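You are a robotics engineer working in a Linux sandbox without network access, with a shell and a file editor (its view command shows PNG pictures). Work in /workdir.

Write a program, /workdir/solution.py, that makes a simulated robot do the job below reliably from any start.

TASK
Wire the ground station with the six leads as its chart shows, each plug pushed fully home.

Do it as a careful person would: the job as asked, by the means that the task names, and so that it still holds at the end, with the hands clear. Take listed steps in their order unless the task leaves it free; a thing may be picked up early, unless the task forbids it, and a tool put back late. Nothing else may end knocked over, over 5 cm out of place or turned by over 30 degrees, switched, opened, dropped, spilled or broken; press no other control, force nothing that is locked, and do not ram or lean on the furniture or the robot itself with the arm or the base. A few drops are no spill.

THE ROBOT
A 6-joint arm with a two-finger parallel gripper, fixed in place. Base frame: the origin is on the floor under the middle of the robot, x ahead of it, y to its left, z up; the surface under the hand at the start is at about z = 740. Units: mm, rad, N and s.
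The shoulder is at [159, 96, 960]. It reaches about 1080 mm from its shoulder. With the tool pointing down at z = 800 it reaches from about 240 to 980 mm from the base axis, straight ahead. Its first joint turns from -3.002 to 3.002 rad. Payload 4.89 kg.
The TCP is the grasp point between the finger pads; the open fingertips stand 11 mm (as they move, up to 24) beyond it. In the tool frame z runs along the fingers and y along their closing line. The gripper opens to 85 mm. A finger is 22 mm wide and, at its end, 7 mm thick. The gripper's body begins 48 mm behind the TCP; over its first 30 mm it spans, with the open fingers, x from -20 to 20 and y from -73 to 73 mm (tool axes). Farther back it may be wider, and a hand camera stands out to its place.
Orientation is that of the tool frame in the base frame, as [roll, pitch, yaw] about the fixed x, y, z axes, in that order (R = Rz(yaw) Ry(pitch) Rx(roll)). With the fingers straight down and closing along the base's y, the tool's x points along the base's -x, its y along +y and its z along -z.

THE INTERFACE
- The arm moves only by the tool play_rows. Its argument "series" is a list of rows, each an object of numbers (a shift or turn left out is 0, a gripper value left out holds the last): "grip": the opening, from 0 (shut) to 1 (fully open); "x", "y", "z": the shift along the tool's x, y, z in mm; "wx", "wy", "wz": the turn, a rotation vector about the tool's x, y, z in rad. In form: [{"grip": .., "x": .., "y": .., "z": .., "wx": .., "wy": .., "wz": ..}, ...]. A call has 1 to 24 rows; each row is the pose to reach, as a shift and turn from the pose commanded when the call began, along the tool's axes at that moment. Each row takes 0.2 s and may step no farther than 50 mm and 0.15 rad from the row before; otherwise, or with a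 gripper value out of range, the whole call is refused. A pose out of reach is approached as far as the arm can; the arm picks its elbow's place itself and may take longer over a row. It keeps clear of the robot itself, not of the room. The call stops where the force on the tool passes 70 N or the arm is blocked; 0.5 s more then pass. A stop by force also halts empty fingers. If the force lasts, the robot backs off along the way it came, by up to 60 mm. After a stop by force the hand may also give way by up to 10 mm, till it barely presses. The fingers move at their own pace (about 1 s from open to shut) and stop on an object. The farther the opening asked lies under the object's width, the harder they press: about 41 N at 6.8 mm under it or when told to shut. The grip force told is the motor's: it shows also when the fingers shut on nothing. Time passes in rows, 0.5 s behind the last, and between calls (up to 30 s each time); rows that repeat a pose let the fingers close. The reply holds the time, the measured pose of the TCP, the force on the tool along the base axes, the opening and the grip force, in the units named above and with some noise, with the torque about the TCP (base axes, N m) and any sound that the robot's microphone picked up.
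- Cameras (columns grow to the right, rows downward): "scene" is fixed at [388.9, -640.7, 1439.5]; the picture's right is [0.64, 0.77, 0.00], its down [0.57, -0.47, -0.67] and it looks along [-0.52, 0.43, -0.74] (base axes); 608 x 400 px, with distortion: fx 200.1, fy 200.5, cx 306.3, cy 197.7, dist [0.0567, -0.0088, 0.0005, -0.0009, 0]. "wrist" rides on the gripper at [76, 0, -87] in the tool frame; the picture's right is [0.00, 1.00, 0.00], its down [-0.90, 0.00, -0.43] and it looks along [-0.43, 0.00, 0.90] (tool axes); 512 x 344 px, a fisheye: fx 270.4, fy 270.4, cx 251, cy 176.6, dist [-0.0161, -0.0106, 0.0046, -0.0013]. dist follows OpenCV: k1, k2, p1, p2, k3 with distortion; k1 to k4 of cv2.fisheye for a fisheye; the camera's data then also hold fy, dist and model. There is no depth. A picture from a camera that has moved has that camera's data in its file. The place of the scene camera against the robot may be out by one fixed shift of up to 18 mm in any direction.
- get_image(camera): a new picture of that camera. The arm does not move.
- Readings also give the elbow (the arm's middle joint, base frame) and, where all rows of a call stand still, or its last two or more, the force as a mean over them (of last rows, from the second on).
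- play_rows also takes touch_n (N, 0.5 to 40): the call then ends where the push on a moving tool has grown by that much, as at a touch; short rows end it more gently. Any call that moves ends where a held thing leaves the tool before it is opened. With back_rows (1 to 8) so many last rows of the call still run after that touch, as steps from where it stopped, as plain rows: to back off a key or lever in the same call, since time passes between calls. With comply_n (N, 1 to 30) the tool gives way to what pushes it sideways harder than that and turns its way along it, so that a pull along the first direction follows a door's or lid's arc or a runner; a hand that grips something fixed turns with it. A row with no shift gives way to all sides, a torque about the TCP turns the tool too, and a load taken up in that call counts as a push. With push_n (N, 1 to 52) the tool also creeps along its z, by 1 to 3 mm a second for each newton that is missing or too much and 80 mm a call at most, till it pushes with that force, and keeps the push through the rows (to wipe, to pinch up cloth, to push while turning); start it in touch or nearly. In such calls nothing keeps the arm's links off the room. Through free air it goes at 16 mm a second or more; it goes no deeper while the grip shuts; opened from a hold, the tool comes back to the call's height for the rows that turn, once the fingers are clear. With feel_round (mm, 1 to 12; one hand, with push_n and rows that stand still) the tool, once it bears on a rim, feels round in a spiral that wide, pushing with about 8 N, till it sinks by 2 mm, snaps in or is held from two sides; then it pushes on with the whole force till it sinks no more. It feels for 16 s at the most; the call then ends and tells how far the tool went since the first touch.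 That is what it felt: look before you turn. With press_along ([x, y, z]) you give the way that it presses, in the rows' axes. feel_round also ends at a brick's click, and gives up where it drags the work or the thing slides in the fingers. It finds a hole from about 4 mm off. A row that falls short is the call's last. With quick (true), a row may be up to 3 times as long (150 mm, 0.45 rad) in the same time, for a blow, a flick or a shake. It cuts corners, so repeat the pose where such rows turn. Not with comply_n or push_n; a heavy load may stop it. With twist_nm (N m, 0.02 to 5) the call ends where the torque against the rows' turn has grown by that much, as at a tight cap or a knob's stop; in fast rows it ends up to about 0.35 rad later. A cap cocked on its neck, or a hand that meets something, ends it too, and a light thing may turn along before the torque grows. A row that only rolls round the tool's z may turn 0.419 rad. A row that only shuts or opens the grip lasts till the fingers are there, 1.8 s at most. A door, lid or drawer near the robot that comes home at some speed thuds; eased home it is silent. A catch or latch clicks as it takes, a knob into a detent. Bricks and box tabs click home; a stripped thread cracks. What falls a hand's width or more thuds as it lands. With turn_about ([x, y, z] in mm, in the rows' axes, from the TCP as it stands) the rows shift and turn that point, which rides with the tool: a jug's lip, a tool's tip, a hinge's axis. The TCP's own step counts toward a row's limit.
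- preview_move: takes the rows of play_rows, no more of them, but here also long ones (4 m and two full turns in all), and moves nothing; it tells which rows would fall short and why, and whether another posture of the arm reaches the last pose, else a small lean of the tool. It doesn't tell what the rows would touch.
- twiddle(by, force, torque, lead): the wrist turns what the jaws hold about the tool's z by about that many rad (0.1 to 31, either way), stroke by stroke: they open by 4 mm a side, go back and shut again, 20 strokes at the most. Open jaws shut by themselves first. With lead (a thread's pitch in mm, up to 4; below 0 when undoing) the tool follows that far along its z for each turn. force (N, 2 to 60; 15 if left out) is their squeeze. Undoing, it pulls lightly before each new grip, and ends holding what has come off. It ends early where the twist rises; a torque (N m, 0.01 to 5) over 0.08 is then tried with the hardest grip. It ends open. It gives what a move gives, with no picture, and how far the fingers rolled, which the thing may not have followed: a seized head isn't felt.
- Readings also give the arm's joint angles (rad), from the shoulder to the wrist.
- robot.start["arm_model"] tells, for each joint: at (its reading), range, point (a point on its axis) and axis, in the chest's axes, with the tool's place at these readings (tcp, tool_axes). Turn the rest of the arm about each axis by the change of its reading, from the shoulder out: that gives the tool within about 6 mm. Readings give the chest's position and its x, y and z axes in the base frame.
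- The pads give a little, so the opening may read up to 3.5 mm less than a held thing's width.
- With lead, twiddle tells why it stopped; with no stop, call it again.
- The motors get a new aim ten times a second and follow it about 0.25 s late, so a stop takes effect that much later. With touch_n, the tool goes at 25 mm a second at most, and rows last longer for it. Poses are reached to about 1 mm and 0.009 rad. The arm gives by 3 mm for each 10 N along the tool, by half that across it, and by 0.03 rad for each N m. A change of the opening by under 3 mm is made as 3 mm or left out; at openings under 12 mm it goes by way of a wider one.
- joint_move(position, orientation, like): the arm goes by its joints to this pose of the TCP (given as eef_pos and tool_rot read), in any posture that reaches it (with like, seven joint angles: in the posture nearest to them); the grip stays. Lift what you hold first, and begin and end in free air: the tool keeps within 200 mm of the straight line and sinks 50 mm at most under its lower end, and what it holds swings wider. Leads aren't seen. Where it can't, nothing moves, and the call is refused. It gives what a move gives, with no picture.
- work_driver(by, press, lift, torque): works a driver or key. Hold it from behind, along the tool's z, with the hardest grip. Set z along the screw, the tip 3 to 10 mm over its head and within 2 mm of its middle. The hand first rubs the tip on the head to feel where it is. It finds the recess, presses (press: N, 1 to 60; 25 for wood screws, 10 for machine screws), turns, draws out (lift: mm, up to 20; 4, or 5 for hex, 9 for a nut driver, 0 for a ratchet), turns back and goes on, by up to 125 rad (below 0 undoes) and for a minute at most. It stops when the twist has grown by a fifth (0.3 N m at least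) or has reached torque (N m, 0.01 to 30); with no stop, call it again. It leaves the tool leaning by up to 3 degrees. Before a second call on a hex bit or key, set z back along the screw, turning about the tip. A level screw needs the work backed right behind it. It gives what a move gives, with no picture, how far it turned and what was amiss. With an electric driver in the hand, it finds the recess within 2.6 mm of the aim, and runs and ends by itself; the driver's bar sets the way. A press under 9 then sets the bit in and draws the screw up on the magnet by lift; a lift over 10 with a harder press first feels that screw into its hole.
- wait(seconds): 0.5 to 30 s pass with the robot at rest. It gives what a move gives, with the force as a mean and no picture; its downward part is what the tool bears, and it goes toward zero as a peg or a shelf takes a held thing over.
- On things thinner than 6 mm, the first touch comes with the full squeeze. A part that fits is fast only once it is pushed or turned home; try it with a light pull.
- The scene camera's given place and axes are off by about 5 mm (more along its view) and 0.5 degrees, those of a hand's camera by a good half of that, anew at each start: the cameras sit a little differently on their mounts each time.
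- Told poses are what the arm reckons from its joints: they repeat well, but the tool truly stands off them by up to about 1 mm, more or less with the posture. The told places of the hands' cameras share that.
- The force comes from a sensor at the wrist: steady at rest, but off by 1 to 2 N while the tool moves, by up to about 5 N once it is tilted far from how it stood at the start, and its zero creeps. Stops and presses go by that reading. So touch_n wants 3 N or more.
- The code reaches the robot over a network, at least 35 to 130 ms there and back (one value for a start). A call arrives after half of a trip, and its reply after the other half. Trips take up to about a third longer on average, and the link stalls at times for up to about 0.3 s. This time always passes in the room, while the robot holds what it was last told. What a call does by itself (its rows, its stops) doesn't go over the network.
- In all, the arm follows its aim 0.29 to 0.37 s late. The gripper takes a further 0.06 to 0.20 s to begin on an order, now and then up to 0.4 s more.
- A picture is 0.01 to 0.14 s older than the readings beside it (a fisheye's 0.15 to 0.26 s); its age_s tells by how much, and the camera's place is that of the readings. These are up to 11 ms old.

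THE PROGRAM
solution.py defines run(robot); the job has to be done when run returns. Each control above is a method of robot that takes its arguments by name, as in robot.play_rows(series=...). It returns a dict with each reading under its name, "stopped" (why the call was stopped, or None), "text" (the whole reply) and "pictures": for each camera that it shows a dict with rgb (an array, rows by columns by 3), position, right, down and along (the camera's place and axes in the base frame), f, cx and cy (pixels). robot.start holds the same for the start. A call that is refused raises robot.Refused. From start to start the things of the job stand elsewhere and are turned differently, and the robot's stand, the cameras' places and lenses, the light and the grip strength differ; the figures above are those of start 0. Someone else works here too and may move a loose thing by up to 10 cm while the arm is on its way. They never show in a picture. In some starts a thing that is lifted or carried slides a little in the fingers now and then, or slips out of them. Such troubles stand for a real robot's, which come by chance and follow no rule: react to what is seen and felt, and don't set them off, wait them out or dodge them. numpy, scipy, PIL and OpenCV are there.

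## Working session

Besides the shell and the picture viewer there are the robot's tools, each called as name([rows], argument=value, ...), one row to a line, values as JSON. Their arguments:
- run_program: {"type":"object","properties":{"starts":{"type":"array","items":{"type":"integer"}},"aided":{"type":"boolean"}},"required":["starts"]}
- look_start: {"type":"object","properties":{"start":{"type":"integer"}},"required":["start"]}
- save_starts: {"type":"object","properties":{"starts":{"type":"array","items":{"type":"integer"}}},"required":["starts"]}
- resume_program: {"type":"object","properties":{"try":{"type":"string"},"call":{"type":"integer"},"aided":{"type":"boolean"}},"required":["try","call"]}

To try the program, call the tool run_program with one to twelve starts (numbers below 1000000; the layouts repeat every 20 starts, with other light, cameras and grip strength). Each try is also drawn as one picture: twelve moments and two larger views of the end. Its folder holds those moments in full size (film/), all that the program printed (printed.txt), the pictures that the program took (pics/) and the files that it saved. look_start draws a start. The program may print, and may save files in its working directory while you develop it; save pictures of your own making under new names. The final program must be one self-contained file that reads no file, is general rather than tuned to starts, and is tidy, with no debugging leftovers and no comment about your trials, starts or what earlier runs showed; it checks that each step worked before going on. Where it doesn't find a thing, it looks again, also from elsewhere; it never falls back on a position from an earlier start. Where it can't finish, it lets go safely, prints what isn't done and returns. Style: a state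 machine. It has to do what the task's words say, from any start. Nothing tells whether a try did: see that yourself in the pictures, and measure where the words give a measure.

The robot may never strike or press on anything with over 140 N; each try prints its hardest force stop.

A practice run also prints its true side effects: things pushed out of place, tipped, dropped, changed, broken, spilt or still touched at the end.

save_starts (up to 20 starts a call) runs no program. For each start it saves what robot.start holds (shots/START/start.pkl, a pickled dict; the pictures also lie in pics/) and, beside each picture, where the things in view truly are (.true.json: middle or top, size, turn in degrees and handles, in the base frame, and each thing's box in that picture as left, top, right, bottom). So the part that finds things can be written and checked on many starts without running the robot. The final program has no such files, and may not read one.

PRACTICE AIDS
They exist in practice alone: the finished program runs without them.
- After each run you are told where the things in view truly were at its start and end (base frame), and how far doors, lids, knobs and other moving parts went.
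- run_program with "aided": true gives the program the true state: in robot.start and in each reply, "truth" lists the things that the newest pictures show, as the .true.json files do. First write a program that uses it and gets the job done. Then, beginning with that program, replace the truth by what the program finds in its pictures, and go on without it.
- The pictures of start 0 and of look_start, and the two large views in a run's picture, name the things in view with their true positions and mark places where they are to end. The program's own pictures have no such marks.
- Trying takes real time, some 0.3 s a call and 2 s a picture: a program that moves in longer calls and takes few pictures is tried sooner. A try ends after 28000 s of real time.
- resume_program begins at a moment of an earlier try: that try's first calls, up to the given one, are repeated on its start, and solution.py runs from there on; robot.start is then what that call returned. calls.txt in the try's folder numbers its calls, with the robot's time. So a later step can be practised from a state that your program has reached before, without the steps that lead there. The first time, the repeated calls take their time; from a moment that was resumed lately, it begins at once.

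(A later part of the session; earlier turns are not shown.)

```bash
        return min(options, key=lambda option: option[0])[1:] if options else None

    # ---- taking a plug

    def approach(self):
        """Look at the plug from close by and follow it if it lies a little off."""
        arm, plug, grasp = self.arm, self.plug, self.plan.grasp
        look = approach_of(grasp.pose)[0]
        if not arm.go(arm.overhead(look), max(grasp.opening, 28)):
            self.log("NO WAY")  # DEV
            return self.survey
        views = [arm.view()]
        for side in (40, -40):
            pose = shifted(look, look[1][:, 1] * side + UP * 10)
            if self.planner.hand_fits([pose], 28) and arm.go([pose]):
                views.append(arm.view())
                break
        self.save("near", views, plug=plug.__dict__)  # DEV
        outline = Outline(views, plug.kind, plug.pos)
        now = outline.fit(plug.pos, plug.rot, np.eye(6)[[0, 1, 5]]) if outline.views else plug
        if now.match < min(0.65, plug.match - 0.05) or norm(now.pos - plug.pos) > 5 or now.axis @ plug.axis < 0.97:
            self.log("MOVED", self.saved, now)  # DEV
            self.close_views = views
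            return self.survey
        outline = Outline(views + self.views, plug.kind, now.pos)
        now = settle(outline, outline.fit(now.pos, now.rot))
        self.log("  near", self.saved, outline.views, now, (now.pos - plug.pos).round(1))  # DEV
        change = turn(swing(plug.axis, now.axis)) if grasp.width > CORD else np.eye(3)
        grasp.pose = (now.pos + change @ (grasp.pose[0] - plug.pos), change @ grasp.pose[1])
        if grasp.width > CORD and plug.kind != BLUE and np.abs(grasp.pose[1][:, 1] @ now.rot[:, 1:]).min() > 0.42:
            grasp.slack = 5.2  # it lies on an edge, so the fingers may find it across its corners
        self.plug = now
        return self.grip

    def grip(self):
        """Lower the fingers round the plug and shut them; the opening tells whether they have it alone."""
        arm, grasp = self.arm, self.plan.grasp
        look, over, pose = approach_of(grasp.pose)
        arm.move(between(arm.aim, look, 25) + between(look, over, 20), grasp.opening)
        stopped = arm.play(between(arm.aim, pose, 4) + [pose] * 2, touch_n=6)
        self.log("  down", bool(stopped), arm.force.round(1), (arm.pose[0] - pose[0]).round(1))  # DEV
        if norm(arm.pose[0] - pose[0]) > 5:
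            self.log("SHORT")  # DEV
            return self.let_go
        arm.ease(UP * bool(stopped))
        for _ in range(2):
            arm.move([arm.aim], 0, rest=1)
            self.log("  shut", arm.opening, arm.force.round(1), (arm.pose[0] - pose[0]).round(1))  # DEV
            if grasp.explains(arm.opening):
                pos, rot = arm.pose
                self.held = Plug(self.plug.kind, (self.plug.pos - pos) @ rot * (1, 0, 1), grasp.held.rot)
                return self.carry
            if arm.opening < grasp.width:
                break
            arm.move([arm.aim], grasp.opening, rest=0)
            arm.move([shifted(arm.aim, UP * 2.5)], rest=1)
        self.save("miss", [arm.view()])  # DEV
        self.log("MISS", self.saved)  # DEV
        return self.let_go

    def retake(self):
        """Draw a plug out of its socket, to put it in afresh; a lead that is then free is laid out anew."""
        arm, name = self.arm, self.socket
        self.plan = self.plugged[name]
        grasp, lean = self.plan.grasp, self.plan.lean
        self.planner = Planner(arm, self.plugged.keys() - {name}, self.views, [])
        pose = shifted(over_socket(grasp.held, name, lean, 1.5 - PIN[grasp.held.kind]), self.offset())
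        first, second = withdrawal(pose)
        self.log("RETAKE", name)  # DEV
        if not arm.go(arm.overhead(second), grasp.width + RELEASE_GAP):
            return self.choose
        arm.move(between(arm.aim, first, 15) + between(first, pose, 6), touch_n=10)
        arm.move([arm.aim], 0, rest=1)
        if not grasp.explains(arm.opening):
            return self.release
        del self.plugged[name]
        self.held = Plug(grasp.held.kind, grasp.held.pos, grasp.held.rot)
        arm.ease(UP * (PIN[self.held.kind] + 12), 3)
        arm.pops = 0
        if other_end(name) not in self.plugged:
            way_in = self.planner.way_to_socket(self.held, name, lean)
            self.expected = self.plan.landing if self.plan.landing is not None else self.planner.landing(self.held, name)
            any(arm.go(way_in[:1] + way + way_in, step=25) for way in self.planner.hangs(way_in[0], name, self.expected))
        return self.insert if self.check_hold() else self.put_down

    def held_now(self):
        pos, rot = self.arm.pose
        return Plug(self.held.kind, pos + rot @ self.held.pos, rot @ self.held.rot)

    def check_hold(self):
        """Measure how far the plug has slid along itself in the fingers. Tells whether it still sits well."""
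        view, grasp = self.arm.view(), self.plan.grasp
        self.save("held", [view], held=self.held.__dict__, name=self.socket)  # DEV
        slide = slide_of(view, self.held_now(), grasp.width)
        self.log("   held", self.saved, self.arm.opening, "slide", slide)  # DEV
        if slide is None or not grasp.explains(self.arm.opening):
            return False
        self.held.pos = self.held.along(slide)
        return -4.5 < (self.held.pos - grasp.held.pos) @ self.held.axis < 7

    def carry(self):
        arm, plan = self.arm, self.plan
        arm.move(between(arm.aim, shifted(arm.aim, UP * LIFT), 9), rest=1)
        if plan.spot is not None:
            return self.let_go if self.lay(plan.spot, plan.grasp.pose) else self.put_down
        if not self.check_hold():
            self.log("SLID")  # DEV
            return self.put_down
        if not arm.go(plan.corners[1:-2] + self.planner.way_to_socket(self.held, self.socket, plan.lean), step=25):
            self.log("NO CARRY")  # DEV
            return self.put_down
        self.log("  carried", arm.opening, arm.force.round(1), "scene", self.scene())  # DEV
        return self.insert if self.check_hold() else self.put_down

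    # ---- plugging in

    def offset(self):
        return np.median(self.offsets, 0) if self.offsets else np.zeros(3)

    def height(self):
        """How far the held plug stands above its seat."""
        return self.held_now().pos[2] - seat_of(self.socket)[2]

    def rock(self):
        """Keep up the push and rock a plug that binds about its pin."""
        arm = self.arm
        pos, rot = arm.aim
        pivot = pos + rot @ self.held.along(BODY / 2 + PIN[self.held.kind] - 4)
        tilts = [turn(toward(angle) * 0.055) for angle in np.arange(2, 14) * math.tau / 8]
        arm.play([(pivot + tilt @ (pos - pivot), tilt @ rot) for tilt in tilts] + [arm.aim] * 2)

    def press(self, start):
        """Push down from that pose in steps, giving way sideways. Tells whether the plug snapped in."""
        arm = self.arm
        arm.move(between(arm.aim, start, 6), rest=1)
        rest, snapped, rocks = arm.force, False, 0
        profile = []  # DEV
        for _ in range(24):
            force, entered = arm.force - rest, self.height() < PIN[self.held.kind] - 1.7
            if entered and not snapped and rocks < 3 and force[2] > BIND_FORCE + 3 * rocks:
                rocks += 1
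                self.rock()
                profile.append("rock")  # DEV
            elif force[2] > (SEAT_FORCE if snapped else MOST_FORCE if entered else RIM_FORCE):
                break
            else:
                give = np.clip(force * 0.25, -0.8, 0.8) * (1, 1, 0)
                upright = turn(turn_vector(start[1] @ arm.pose[1].T) * 0.7 * (force[2] > 5))
                arm.play([(arm.aim[0] + give - UP * 2.5, upright @ arm.aim[1])] * 2)
            snapped |= arm.heard("snap")
            profile.append("%.1f/%.0f%s" % (self.height(), (arm.force - rest)[2], "S" if arm.reply.get("heard") else ""))  # DEV
        self.log("  push", *profile, (self.held_now().pos - seat_of(self.socket))[:2].round(1), force[:2].round(1))  # DEV
        return snapped

    def sweep(self, way):
        """Wipe a cord off the socket with the pin of the held plug."""
        poses = [shifted(over_socket(self.held, self.socket, self.plan.lean, height), X * way * x)
                 for x, height in ((-12, 12), (-12, 0.8), (9, 0.5), (32, -0.5), (32, 14), (0, 14))]
        for pose in poses:
            self.arm.play(between(self.arm.aim, pose, 4) + [pose], touch_n=4)
        self.log("  SWEEP")  # DEV

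    def insert(self):
        """Push the plug home. Where it meets the rim, try all round; where a cord is in the way, wipe it off."""
        arm, lean, pin = self.arm, self.plan.lean, PIN[self.held.kind]
        probes, sweeps, pops = list(PROBES), [-1, 1, -1], arm.pops
        while probes:
            start = shifted(over_socket(self.held, self.socket, lean, 3), self.offset() + plug_axes(lean) @ (*probes[0], 0))
            snapped = self.press(start)
            arm.aim = (arm.aim[0], arm.aim[1])
            arm.ease(np.zeros(3), rot=start[1])
            height = self.height()
            self.log("  eased %.1f" % height, arm.force.round(1))  # DEV
            if snapped and height < HOME:
                self.offsets.append((self.held_now().pos - seat_of(self.socket)) * (1, 1, 0))
                self.plugged[self.socket] = self.plan
                self.held, self.doubts, self.attempts = None, 0, []
                return self.release
            self.log("RIM" if height > pin - 1.7 else "SHORT" if snapped else "NO SNAP", "%.1f" % height)  # DEV
            arm.ease(UP * (pin + 6 - height), 3)
            arm.pops = min(arm.pops, pops)
            if height < pin - 1.7 and not self.check_hold():
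                break
            if sweeps and (snapped or height < 3.5 or height > pin + 2.3):
                self.sweep(sweeps.pop(0))
            else:
                probes.pop(0)
        arm.move(between(arm.aim, self.planner.way_to_socket(self.held, self.socket, lean)[0], 10))
        return self.put_down

    def release(self):
        arm = self.arm
        arm.move([arm.aim], max(self.plan.grasp.width + RELEASE_GAP, arm.opening + 7), rest=1)
        first, second = withdrawal(arm.aim)
        arm.move(between(arm.aim, first, 10) + between(first, second, 15))
        return self.survey

    # ---- recovering

    def lay(self, spot, start):
        """Bring the held plug down on the spot till it touches; tells whether the arm can get there."""
        arm = self.arm
        up, over, end = self.planner.way_to_spot(self.held, start, spot)
        corners = [up, over, shifted(end, UP * 20)]
        if not self.planner.hand_fits([over, end], 30) or not arm.go(corners, step=25):
            return False
        arm.play(between(arm.aim, end, 4) + [end], touch_n=5)
        self.expected = spot.pos
        return True

    def put_down(self):
        """Lay the held plug on the table."""
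        other = other_end(self.socket)
        spots = self.planner.spots(self.held_now(), socket_at(other) if other in self.plugged else None)
        self.log("PUT DOWN")  # DEV
        any(self.lay(spot, self.arm.pose) for spot in spots[:30])
        return self.let_go

    def let_go(self):
        arm = self.arm
        self.held = None
        arm.ease(np.zeros(3))
        arm.move([arm.aim], max(self.plan.grasp.opening, arm.opening + 4), rest=1)
        arm.move(between(arm.aim, shifted(arm.aim, UP * 40 - arm.aim[1][:, 2] * 30), 15), rest=0)
        return self.survey

    def back_off(self):
        """After a stop: rise a little with a plug that is still held, or else draw the hand back."""
        arm = self.arm
        if self.held is not None and arm.opening > 1 and self.stops <= STOPS:
            arm.ease(UP * 20)
            arm.aim = arm.pose
            return self.put_down
        self.held, self.expected = None, None
        arm.play([arm.aim] * 4, max(arm.opening, 25))
        arm.ease(UP * 30 - arm.aim[1][:, 2] * 30, 15)
        arm.aim = arm.pose
        if self.stops > STOPS:
            return self.finish
        return self.survey if arm.mount.any() else self.locate

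    def finish(self):
        """Leave the hand above the work."""
        if self.arm.pose[0][2] < TRAVEL_Z - 30:
            self.arm.go(self.arm.overhead(self.arm.aim)[:1])
        return self.report

    def report(self):
        missing = [name for name in SOCKETS if name not in self.plugged]
        print("Not plugged in: " + ", ".join(missing) if missing else "All six leads are plugged in.")
        return None


def run(robot):
    Job(robot).run()
EOF
python3 - <<'EOF'
exec(open('/workdir/dev/ed.py').read())
sub(P5,'            arm.aim = (arm.aim[0], arm.aim[1])\n            arm.ease(np.zeros(3), rot=start[1])\n','            arm.ease(np.zeros(3))\n')
sub(P1,'goal = (self.pose[0] + shift, self.aim[1])','goal = shifted(self.pose, shift)')
sub(P4,'def shifted(pose, shift):\n    return pose[0] + shift, pose[1]\n\n\n','')
sub(P0,'def look_pose(','def shifted(pose, shift):\n    return pose[0] + shift, pose[1]\n\n\ndef look_pose(')
EOF
sed -i 's/("robot", "arm", "views", "planner", "locate")/("robot", "arm", "views", "close_views", "planner", "locate")/' dev/devtail.py
cat > dev/t27.py <<'EOF'
# offline: run choose on saved surveys.  args run:n ...
exec(open('/workdir/dev/lib.py').read())
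for a in sys.argv[1:]:
    run,n=a.split(':'); V,pl,_=loadv(glob.glob(f'runs/{run}/v{int(n):03d}_*')[0]); s=int(run.split('start')[1])
    R=FakeRobot(s); j=Job(R); j.log=lambda *a:print(*[str(x) for x in a]); j.arm.use_frame(*V[0].frame); j.views=V; j.arm.aim=V[-1].hand[0]
    j.plugged={n:None for n in pl}
    if os.environ.get('ONLY'): j.tries={l:(0 if os.environ['ONLY'] in l else 99) for l in CHART}
    t=time.time(); print(a,j.choose().__name__,'%.1fs'%(time.time()-t))
EOF
python3 dev/t27.py 025_start40:1 025_start51:41 025_start46:13 025_start50:13 025_start50:52 025_start45:12 026_start46:11 | cut -c1-250; ONLY="RECORDER IN" python3 dev/t27.py 025_start45:1 | cut -c1-250
```

```text
-> MODEM USB d(-84.0 -123.8 4.0 h-7 t-0 r0 m0.86) spot None held d(-3.3 -0.0 26.1 h-0 t-36 r0 m0.00) w 16.0 32.0 cost 1.0 lean 0 [[-180.0, -60.0, 560.0]]
025_start40:1 approach 9.2s
-> MONITOR IN v(-82.4 -235.2 6.0 h59 t-0 r0 m0.83) spot None held v(-10.7 0.0 25.4 h0 t-58 r0 m0.00) w 12.0 20.0 cost 9.8 lean 0 [[-180.0, -476.0, 560.0]]
025_start51:41 approach 12.1s
  ends p(-117.8 -367.0 8.2 h77 t0 r-3 m0.78) 0.0 p(-119.7 -418.8 8.1 h49 t3 r-1 m0.71) 1.0 p(-151.2 -465.9 7.5 h69 t8 r81 m0.55) 4.1 off None
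-> POWER 12V p(-119.7 -418.8 8.1 h49 t3 r-1 m0.71) spot None held p(-2.4 -0.0 24.7 h0 t-36 r0 m0.00) w 12.0 28.0 cost 1.3 lean 0 [[-76.0, -404.0, 104.0]]
025_start46:13 approach 10.8s
  ends p(-126.6 -446.6 6.0 h47 t-0 r0 m0.74) 0.5 p(-113.0 -360.5 6.0 h72 t-0 r0 m0.83) 3.0 p(-134.1 -337.8 6.0 h62 t-0 r0 m0.83) 3.0 off None
-> POWER 12V p(-126.6 -446.6 6.0 h47 t-0 r0 m0.74) spot None held p(-2.2 0.0 24.4 h-0 t-36 r0 m0.00) w 12.0 28.0 cost 0.4 lean 0 [[-76.0, -404.0, 104.0]]
025_start50:13 approach 8.9s
  ends p(-40.8 -475.6 51.3 h-28 t-23 r2 m0.71) 1.0 p(5.3 -498.6 49.1 h-31 t-18 r-35 m0.62) 2.7 p(8.9 -507.3 89.9 h-37 t16 r33 m0.58) 5.6 off None
-> RECEIVER 9V p(-40.8 -475.6 51.3 h-28 t-23 r2 m0.71) spot None held p(-1.6 0.0 23.6 h0 t-36 r0 m0.00) w 12.0 28.0 cost 0.8 lean 0 [[-75.0, -72.0, 104.0]]
025_start50:52 approach 6.2s
  ends d(-112.3 -143.3 9.5 h-35 t-2 r-6 m0.90) 0.0 off None
-> RECORDER USB d(-112.3 -143.3 9.5 h-35 t-2 r-6 m0.90) spot None held d(-6.6 0.0 30.5 h0 t-36 r0 m0.00) w 16.0 32.0 cost 10.0 lean 0 [[-84.0, -172.0, 104.0]]
025_start45:12 approach 6.2s
  ends p(-144.6 -432.1 9.0 h162 t12 r2 m0.84) 0.0 p(-96.2 -353.3 6.7 h28 t-9 r1 m0.72) 13.8 p(-113.7 -341.2 6.0 h56 t-0 r0 m0.69) 14.5 off None
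-> POWER 12V p(-144.6 -432.1 9.0 h162 t12 r2 m0.84) spot None held p(-1.6 -0.0 23.6 h0 t-36 r0 m0.00) w 12.0 28.0 cost 0.0 lean 0 [[-75.0, -404.0, 104.0]]
026_start46:11 approach 8.2s
-> RECORDER IN v(-114.6 -171.8 6.0 h-12 t-0 r0 m0.88) spot None held v(-2.2 -0.0 24.4 h0 t-36 r0 m0.00) w 12.0 28.0 cost 0.0 lean 0 [[-180.0, -258.0, 560.0]]
025_start45:1 approach 7.1s
```

```bash
cd /workdir && ls && wc -l src/* && cat dev/build.sh && cat src/p0_head* src/p1_arm*
```

```text
__pycache__
dev
old
pics
runs
shots
solution.py
src
start0
view
  155 src/p0_head.py
  237 src/p1_arm.py
   89 src/p2_station.py
  283 src/p3_plugs.py
  300 src/p4_plan.py
  444 src/p5_job.py
 1508 total
#!/bin/bash
# build.sh [final | checkpoint path]
cd /workdir
if [ "$1" = final ]; then cat src/p*.py | grep -v '# DEV$' > /tmp/s.py; python3 dev/tidy.py /tmp/s.py > solution.py
else (cat src/p*.py; echo; echo "RESUME = '${1:+/workdir/$1}'"; echo "DEV_DOUBTS = ${DOUBTS:-4}"; cat dev/devtail.py $EXTRA) > solution.py; fi
python3 -m py_compile solution.py && wc -l solution.py
"""Wire the ground station with its six leads.

The hand camera finds the station and is calibrated on its sockets. From then on all poses are
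in the station frame: the origin is on the table under the modem's socket, x points to the back
of the station, y to its left and z up. Lengths are in mm, angles in rad, forces in N.
"""
import functools
import itertools
import math
import pickle  # DEV
from dataclasses import dataclass

import cv2
import numpy as np
from scipy import ndimage
from scipy.optimize import least_squares
from scipy.spatial.transform import Rotation

X, Y, UP = np.eye(3)
RED, YELLOW, BLUE = "power", "video", "data"

# The station as it is built: each socket's place along the row and the lead it takes.
SOCKETS = {
    "MODEM USB": (0, BLUE),
    "RECEIVER 9V": (-72, RED),
    "RECEIVER OUT": (-108, YELLOW),
    "RECORDER USB": (-172, BLUE),
    "RECORDER IN": (-208, YELLOW),
    "RECORDER OUT": (-242, YELLOW),
    "RECORDER 5V": (-276, RED),
    "POWER 9V": (-336, RED),
    "POWER 5V": (-370, RED),
    "POWER 12V": (-404, RED),
    "MONITOR IN": (-476, YELLOW),
    "MONITOR 12V": (-518, RED),
}
# The chart, in working order: the data lead needs the most room, and the long links arch over others.
CHART = [
    ("MODEM USB", "RECORDER USB"),
    ("MONITOR 12V", "POWER 12V"),
    ("POWER 5V", "RECORDER 5V"),
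    ("RECORDER IN", "RECEIVER OUT"),
    ("POWER 9V", "RECEIVER 9V"),
    ("MONITOR IN", "RECORDER OUT"),
]
UNITS = [  # from y, to y, colour
    (-25, 25, (175, 160, 140)),
    (-131, -49, (50, 75, 130)),
    (-299, -149, (105, 95, 95)),
    (-425, -315, (85, 130, 85)),
    (-557, -441, (70, 62, 60)),
]
PAINT = {RED: (200, 60, 50), YELLOW: (220, 180, 60), BLUE: (55, 85, 160)}
WOOD = (190, 145, 95)
TABLE_Z = 740.0  # in the base frame, roughly
SOCKET_Z = 43.0
UNIT_FRONT, UNIT_BACK = -25.0, 39.0

# A plug, from its shoulder: the pin ahead of it, the body and the strain relief behind it.
BODY, RELIEF, CORD = 26.0, 11.0, 3.5
WIDTH = {RED: 12.0, YELLOW: 12.0, BLUE: 16.0}
THICKNESS = {RED: 12.0, YELLOW: 12.0, BLUE: 8.0}
PIN = {RED: 9.0, YELLOW: 14.0, BLUE: 9.0}
CORD_LENGTH = 368.0  # between the two strain reliefs

FULL_OPENING = 85.0
FINGER_END, FINGER_HALF = 24.2, 11.0
CAMERA_AT = np.array([76.0, 0.0, -87.0])
CAMERA_AIM = np.array([-0.33, 0.0, 0.944])  # the middle of the view above the fingers
HALF_TURN = np.diag([-1.0, -1.0, 1.0])


# ---------------------------------------------------------------- geometry

def norm(v):
    return float(np.linalg.norm(v))


def unit(v):
    return np.asarray(v, float) / norm(v)


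def turn(vector):
    """The matrix of a rotation vector."""
    return cv2.Rodrigues(np.asarray(vector, float))[0]


def turn_vector(matrix):
    return Rotation.from_matrix(matrix).as_rotvec()


def swing(a, b):
    """The least rotation vector that takes direction a to direction b."""
    axis = np.cross(a, b)
    return axis * math.atan2(norm(axis), a @ b) / max(norm(axis), 1e-9)


def wrap(angle):
    return (angle + math.pi) % math.tau - math.pi


def toward(heading):
    return np.array([math.cos(heading), math.sin(heading), 0.0])


def heading_of(v):
    return math.atan2(v[1], v[0])


def tool_frame(heading, tilt):
    """Fingers down and tilted toward the heading, with the camera on the side behind them."""
    y = np.cross(UP, toward(heading))
    z = toward(heading) * math.sin(tilt) - UP * math.cos(tilt)
    return np.column_stack([np.cross(y, z), y, z])


def grid(origin, a, b, along_a, along_b):
    return origin + np.asarray(along_a)[:, None, None] * a + np.asarray(along_b)[None, :, None] * b


def socket_at(name):
    return np.array([0.0, SOCKETS[name][0], SOCKET_Z])


def other_end(name):
    return next(other for link in CHART if name in link for other in link if other != name)


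def way_along(name):
    """1 if the socket's lead goes to the right from there, else -1."""
    return 1 if SOCKETS[other_end(name)][0] < SOCKETS[name][0] else -1


def seat_of(name):
    """The middle of a plug that is home in the socket."""
    return socket_at(name) + UP * BODY / 2


def shifted(pose, shift):
    return pose[0] + shift, pose[1]


def look_pose(target, rot, distance):
    """The tool's place from which, turned by rot, the camera sees the target at that distance."""
    return target - rot @ (CAMERA_AIM * distance + CAMERA_AT), rot


def hand_sections(opening):
    """Cross-sections (z, half x, inner y, outer y) of one finger and its links, tip first."""
    half = opening / 2
    end = FINGER_END - 13 * (opening / FULL_OPENING) ** 2
    return [(end, 11, half, half + 7), (end - 37, 11, half, half + 15),
            (end - 45, 18, half - 4, half + 24), (-48, 20, 0, 60 + half * 0.3), (-78, 20, 0, 62)]


# ---------------------------------------------------------------- camera

class View:
    """A picture, with its lens and the camera's pose in the working frame."""

    def __init__(self, picture, frame, mount=np.zeros(6), hand=None):
        origin, axes = frame
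        rot = np.column_stack([picture["right"], picture["down"], picture["along"]])
        self.rgb = picture["rgb"]
        self.pos = (picture["position"] + rot @ mount[:3] - origin) @ axes
        self.rot = axes.T @ rot @ turn(mount[3:] / 100)
        self.focal = np.array([picture["f"], picture["fy"]])
        self.centre = np.array([picture["cx"], picture["cy"]])
        self.fisheye = picture["model"] == "fisheye"
        self.dist = np.r_[picture["dist"][:4 if self.fisheye else 2][::-1], 1.0]
        self.hand = hand
        self.colours = None

    def project(self, points):
        q = (points - self.pos) @ self.rot
        r = np.hypot(q[..., 0], q[..., 1]) + 1e-9
        angle = np.arctan2(r, q[..., 2]) if self.fisheye else r / np.maximum(q[..., 2], 1)
        scale = angle * np.polyval(self.dist, np.minimum(angle, 1.8) ** 2) / r
        return q[..., :2] * scale[..., None] * self.focal + self.centre

    def ray(self, pixels):
        """The directions in which the hand camera sees these pixels."""
        m = (pixels - self.centre) / self.focal
        angle = bent = np.hypot(m[..., 0], m[..., 1]) + 1e-9
        for _ in range(5):
            angle = bent / np.polyval(self.dist, angle ** 2)
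        side = m * (np.sin(angle) / bent)[..., None]
        return np.concatenate([side, np.cos(angle)[..., None]], -1) @ self.rot.T

    def at_height(self, pixels, z):
        ray = self.ray(pixels)
        return self.pos + ray * ((z - self.pos[2]) / ray[..., 2])[..., None]

    def sample(self, image, points):
        """The image's values where a 2-d array of points is seen; zero outside the picture."""
        return cv2.remap(image, self.project(points).astype(np.float32), None, cv2.INTER_LINEAR)


# ---------------------------------------------------------------- arm

class Kinematics:
    """The arm's joints, from the model that the robot gives, in the working frame."""

    def __init__(self, start, frame):
        model = start["arm_model"]
        chest = frame[1].T @ np.array(start["chest axes"]).T
        offset = (start["chest position"] - frame[0]) @ frame[1]
        self.joints = [i for i, axis in enumerate(model["axis"]) if np.any(axis)]
        self.zero = np.array(model["at"])[self.joints]
        self.limits = np.array(model["range"])[self.joints]
        self.points = np.array(model["point"])[self.joints] @ chest.T + offset
        self.axes = np.array([unit(model["axis"][i]) for i in self.joints]) @ chest.T
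        self.tcp = chest @ model["tcp"] + offset
        self.tool = chest @ np.array(model["tool_axes"]).T

    def forward(self, q):
        """The tool's position and axes, and each joint's point and axis."""
        rot, shift, points, axes = np.eye(3), np.zeros(3), [], []
        for point, axis, angle in zip(self.points, self.axes, q - self.zero):
            points.append(rot @ point + shift)
            axes.append(rot @ axis)
            rot = rot @ turn(axis * angle)
            shift = points[-1] - rot @ point
        return rot @ self.tcp + shift, rot @ self.tool, np.array(points), np.array(axes)

    def follow(self, q, pos, rot):
        """The joint angles near q that reach the pose, whatever their limits, or None."""
        for _ in range(40):
            p, r, points, axes = self.forward(q)
            error = np.r_[(pos - p) / 300, cv2.Rodrigues(rot @ r.T)[0].ravel()]
            if np.abs(error).max() < 2e-3:
                return q
            jacobian = np.vstack([np.cross(axes, p - points).T / 300, axes.T])
            step = jacobian.T @ np.linalg.solve(jacobian @ jacobian.T + 1e-3 * np.eye(6), error)
            q = q + step * min(1, 0.4 / np.abs(step).max())
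        return None

    def bearing(self, pos):
        return heading_of(pos - self.points[0])

    def solve(self, pos, rot):
        """The joint angles that reach the pose in the arm's usual posture, or None."""
        q = self.zero.copy()
        q[0] += wrap(self.bearing(pos) - self.bearing(self.tcp))
        r = self.forward(q)[1]
        q = self.follow(q, pos, turn(swing(r[:, 2], rot[:, 2])) @ r)
        if q is not None:
            roll = self.forward(q)[1].T @ rot
            q[5] = wrap(q[5] + math.atan2(roll[1, 0], roll[0, 0]))
        return q

    def allows(self, q, margin=0.03):
        return (q is not None and np.all(q > self.limits[:, 0] + margin)
                and np.all(q < self.limits[:, 1] - margin))

    def raised(self, pose, pos):
        """The tool at pos with its fingers down, and its last joint about as it is at the pose."""
        q = self.solve(*pose)
        rot = turn(swing(pose[1][:, 2], -UP)) @ pose[1]
        q = q if q is None else self.follow(q, pos, rot)
        return pos, rot if q is None else self.forward(np.r_[q[:5], np.clip(q[5], -2.9, 2.9)])[1]

    def through(self, corners, step=40):
        """Poses on straight lines through the corners, turning as the joints would, or None."""
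        angles = [self.solve(*corner) for corner in corners]
        if angles[0] is None or not all(self.allows(q, 0.01) for q in angles[1:]):
            return None
        poses = [corners[0]]
        for (a, q0), (b, q1) in itertools.pairwise(zip(corners, angles)):
            n = max(1, math.ceil(norm(b[0] - a[0]) / step), math.ceil(norm(q1[3:] - q0[3:]) / 0.12))
            for f in np.arange(1, n + 1) / n:
                rot = self.forward(q0 + (q1 - q0) * f)[1] if f < 1 else b[1]
                poses += between(poses[-1], (a[0] + (b[0] - a[0]) * f, rot), step + 1, 0.148)
        return poses[1:]


class Blocked(Exception):
    """A move through free air did not arrive."""


def between(a, b, step, angle=0.13):
    """Evenly spaced poses on the straight way from pose a (left out) to pose b."""
    spin = turn_vector(b[1] @ a[1].T)
    n = max(1, math.ceil(norm(b[0] - a[0]) / step), math.ceil(norm(spin) / angle))
    return [(a[0] + (b[0] - a[0]) * k / n, turn(spin * k / n) @ a[1]) for k in range(1, n + 1)]


class Arm:
    """Moves the tool through poses (position, axes) of the working frame."""

    def __init__(self, robot):
        self.robot = robot
        self.reply = robot.start
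        self.mount = np.zeros(6)
        self.pops = 0
        self.use_frame(np.zeros(3), np.eye(3))

    def use_frame(self, origin, axes):
        self.frame = (origin, axes)
        self.kin = Kinematics(self.robot.start, self.frame)
        self.read(self.reply)
        self.aim = self.pose

    def read(self, reply):
        origin, axes = self.frame
        self.reply = reply
        self.pose = ((reply["eef_pos"] - origin) @ axes,
                     axes.T @ Rotation.from_euler("xyz", reply["tool_rot"]).as_matrix())
        self.force = np.array(reply.get("mean force") or reply["contact_force"]) @ axes
        self.opening = reply["gripper_width"]
        self.q = np.array(reply["joint angles"])[self.kin.joints]

    def rows(self, poses, opening=None):
        pos, rot = self.aim
        rows, last = [], np.zeros(3)
        for p, r in poses:
            spin = turn_vector(rot.T @ r)
            last = min(spin, spin * (1 - math.tau / max(norm(spin), 1e-9)), key=lambda s: norm(s - last))
            values = np.r_[(p - pos) @ rot, last].tolist()
            rows.append(dict(zip(("x", "y", "z", "wx", "wy", "wz"), values)))
            if opening is not None:
                rows[-1]["grip"] = float(opening / FULL_OPENING)
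        return rows

    def play(self, poses, opening=None, **options):
        """One call of the robot. Returns why it was stopped, or None."""
        self.read(self.robot.play_rows(series=self.rows(poses, opening), **options))
        self.aim = self.pose if self.reply["stopped"] else poses[-1]
        self.pops += self.heard("pop")
        if self.reply.get("heard"):  # DEV
            print("%.0f      heard" % self.reply["time"], self.reply["heard"], self.pose[0].round(), file=open("log.txt", "a"))  # DEV
        return self.reply["stopped"]

    def heard(self, sound):
        return sound in str(self.reply.get("heard"))

    def ease(self, shift, step=5):
        """Take the load off the tool and shift it, whether or not it gets all the way."""
        goal = shifted(self.pose, shift)
        self.play(between(self.aim, goal, step)[-20:] + [goal])

    def move(self, poses, opening=None, rest=2, **options):
        """Follow the poses through free air and come to rest at the last."""
        poses = poses + [poses[-1]] * rest
        for i in range(0, len(poses), 20):
            stopped = self.play(poses[i:i + 20], opening, **options)
            missed = (norm(self.aim[0] - self.pose[0]) > 8
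                      or norm(turn_vector(self.aim[1].T @ self.pose[1])) > 0.06)
            if stopped or missed:
                self.aim = self.pose
                raise Blocked(stopped or "the arm fell short")
        self.aim = self.pose

    def reaches(self, poses):
        """Whether the robot can follow these poses without meeting itself or a joint's stop."""
        keep = np.unique(np.linspace(0, len(poses) - 1, 24).round().astype(int))
        try:
            reply = self.robot.preview_move(series=self.rows([poses[i] for i in keep]))
        except self.robot.Refused:
            return False
        if not reply["text"].startswith("every row is in reach"):  # DEV
            print("     preview", self.aim[0].round(), "->", poses[-1][0].round(), self.q.round(2), poses[keep[int(reply["text"].split("(row ")[1].split(":")[0]) - 1]][0].round(), reply["text"][:400].split("(row")[1], file=open("preview.txt", "a"))  # DEV
        return reply["text"].startswith("every row is in reach")

    def overhead(self, goal):
        """Corners from here to the goal by way of the travelling height."""
        ends = [self.kin.raised(pose, np.r_[pose[0][:2], TRAVEL_Z]) for pose in (self.aim, goal)
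                if pose[0][2] < TRAVEL_Z - 30]
        return ends + [goal]

    def go(self, corners, opening=None, step=45, **options):
        """Travel through the corners if the arm can; tells whether it did."""
        way = self.kin.through([self.aim] + corners, step)
        if way is None or not self.reaches(way):
            return False
        self.move(way, opening, **options)
        return True

    def picture(self):
        reply = self.robot.get_image(camera="wrist")
        self.truth = reply.get("truth")  # DEV
        if reply.get("heard"):  # DEV
            print("      heard in picture", reply["heard"], file=open("log.txt", "a"))  # DEV
        return reply["pictures"]["wrist"]

    def view(self):
        picture = self.picture()
        view = View(picture, self.frame, self.mount, (self.pose, self.opening))
        view.truth, view.frame = self.truth, self.frame  # DEV
        return view
```

```bash
cd /workdir && cat src/p2_station*
```

```text
# ---------------------------------------------------------------- finding the station

CALIBRATION = [  # where along the row to look, the tool's tilts to try, its roll, the camera's distance
    (-150, (-0.2, 0, 0.2), 0, 235), (-370, (-0.2, 0, 0.2), 0, 235),
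    (-400, (0.55, 0.4), 0, 240), (-120, (0.55, 0.4), 0, 240),
    (-200, (0.4,), 1.4, 240), (-280, (0.7, 0.55), 2.6, 230),
]


def lab(rgb):
    return cv2.cvtColor(rgb.astype(np.float32) / 255, cv2.COLOR_RGB2Lab)


def station_frame(modem, heading):
    return modem - UP * SOCKET_Z, turn(UP * heading)


def find_station(view, middle):
    """Match the row of units around that place: (score, the modem's socket, heading)."""
    cell = 3.0
    xs, ys = np.arange(-36, 48, cell), np.arange(-570, 36, cell)
    x, y = np.meshgrid(xs, ys, indexing="ij")
    model = np.full(x.shape + (3,), WOOD, np.uint8)
    for low, high, colour in UNITS:
        model[(y > low) & (y < high) & (x > UNIT_FRONT) & (x < UNIT_BACK)] = colour
    for place, kind in SOCKETS.values():
        model[np.hypot(x, y - place) < 7.5] = PAINT[kind]
    model, image = (cv2.GaussianBlur(lab(i) * np.float32([0.4, 1, 1]), (0, 0), 1) for i in (model, view.rgb))
    middle = np.r_[middle[:2], TABLE_Z + SOCKET_Z]
    span = np.arange(-660, 660, cell)

    def match(heading):
        a, b = toward(heading), toward(heading + math.pi / 2)
        scores = cv2.matchTemplate(view.sample(image, grid(middle, a, b, span, span)), model,
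                                   cv2.TM_CCOEFF_NORMED)
        _, score, _, (j, i) = cv2.minMaxLoc(scores)
        return score, middle + (span[i] - xs[0]) * a + (span[j] - ys[0]) * b, heading

    rough = max(map(match, np.radians(np.arange(0, 360, 5))), key=lambda m: m[0])[2]
    return max(map(match, rough + np.radians(np.arange(-3, 3.1, 0.5))), key=lambda m: m[0])


def find_ring(view, image, name, reach):
    """The pixel at the middle of an empty socket's coloured ring, or None."""
    cell, kind, place = 0.25, SOCKETS[name][1], socket_at(name)
    inside = np.all(np.abs(view.project(place) - view.centre) < view.centre - 20)
    if not inside or unit(view.pos - place)[2] < 0.45:
        return None
    x, y = np.abs(np.mgrid[-12:12.1:cell, -12:12.1:cell])
    if kind == BLUE:
        ring = (x < 6.3) & (y < 10) & ~((x < 3.3) & (y < 7))
    else:
        ring = (np.hypot(x, y) < 7.5) & (np.hypot(x, y) > 3.9)
    channel = image @ np.float32({RED: (0, 1, 0), YELLOW: (0.5, 0, 1), BLUE: (0, 0, -1)}[kind])
    span = np.arange(-12 - reach, 12.1 + reach, cell)
    scores = cv2.matchTemplate(view.sample(channel, grid(place, X, Y, span, span)),
                               cv2.GaussianBlur(ring.astype(np.float32), (0, 0), 0.8 / cell),
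                               cv2.TM_CCOEFF_NORMED)
    _, score, _, (j, i) = cv2.minMaxLoc(scores)
    if score < 0.72 or min(i, j) == 0 or max(i, j) == len(scores) - 1:
        return None
    di, dj = ((a - c) / (a - 2 * b + c) / 2 for a, b, c in (scores[i - 1:i + 2, j], scores[i, j - 1:j + 2]))
    return view.project(place + np.array([(i + di) * cell - reach, (j + dj) * cell - reach, 0]))


def calibrate(pictures, frame):
    """Fit the station's frame and the camera's mount to the rings in the pictures, or give None."""
    def unpack(x):
        return (frame[0] + x[:3], turn(UP * x[3] / 100) @ frame[1]), x[4:]

    def errors(x, rings):
        views = [View(picture, *unpack(x)) for picture in pictures]
        return np.concatenate([views[k].project(place) - pixel for k, place, pixel in rings]
                              + [x[4:7] / 10, x[7:] / 2])

    x = np.zeros(10)
    for reach in (10, 3):
        rings = []
        for k, picture in enumerate(pictures):
            view, image = View(picture, *unpack(x)), lab(picture["rgb"])
            found = [(k, socket_at(name), find_ring(view, image, name, reach)) for name in SOCKETS]
            rings += [ring for ring in found if ring[2] is not None]
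        if len(rings) < 15:
            return None
        fit = least_squares(errors, x, args=(rings,), loss="soft_l1", f_scale=0.5)
        x = fit.x
    return unpack(x) if np.median(np.abs(fit.fun)) < 0.5 else None
```

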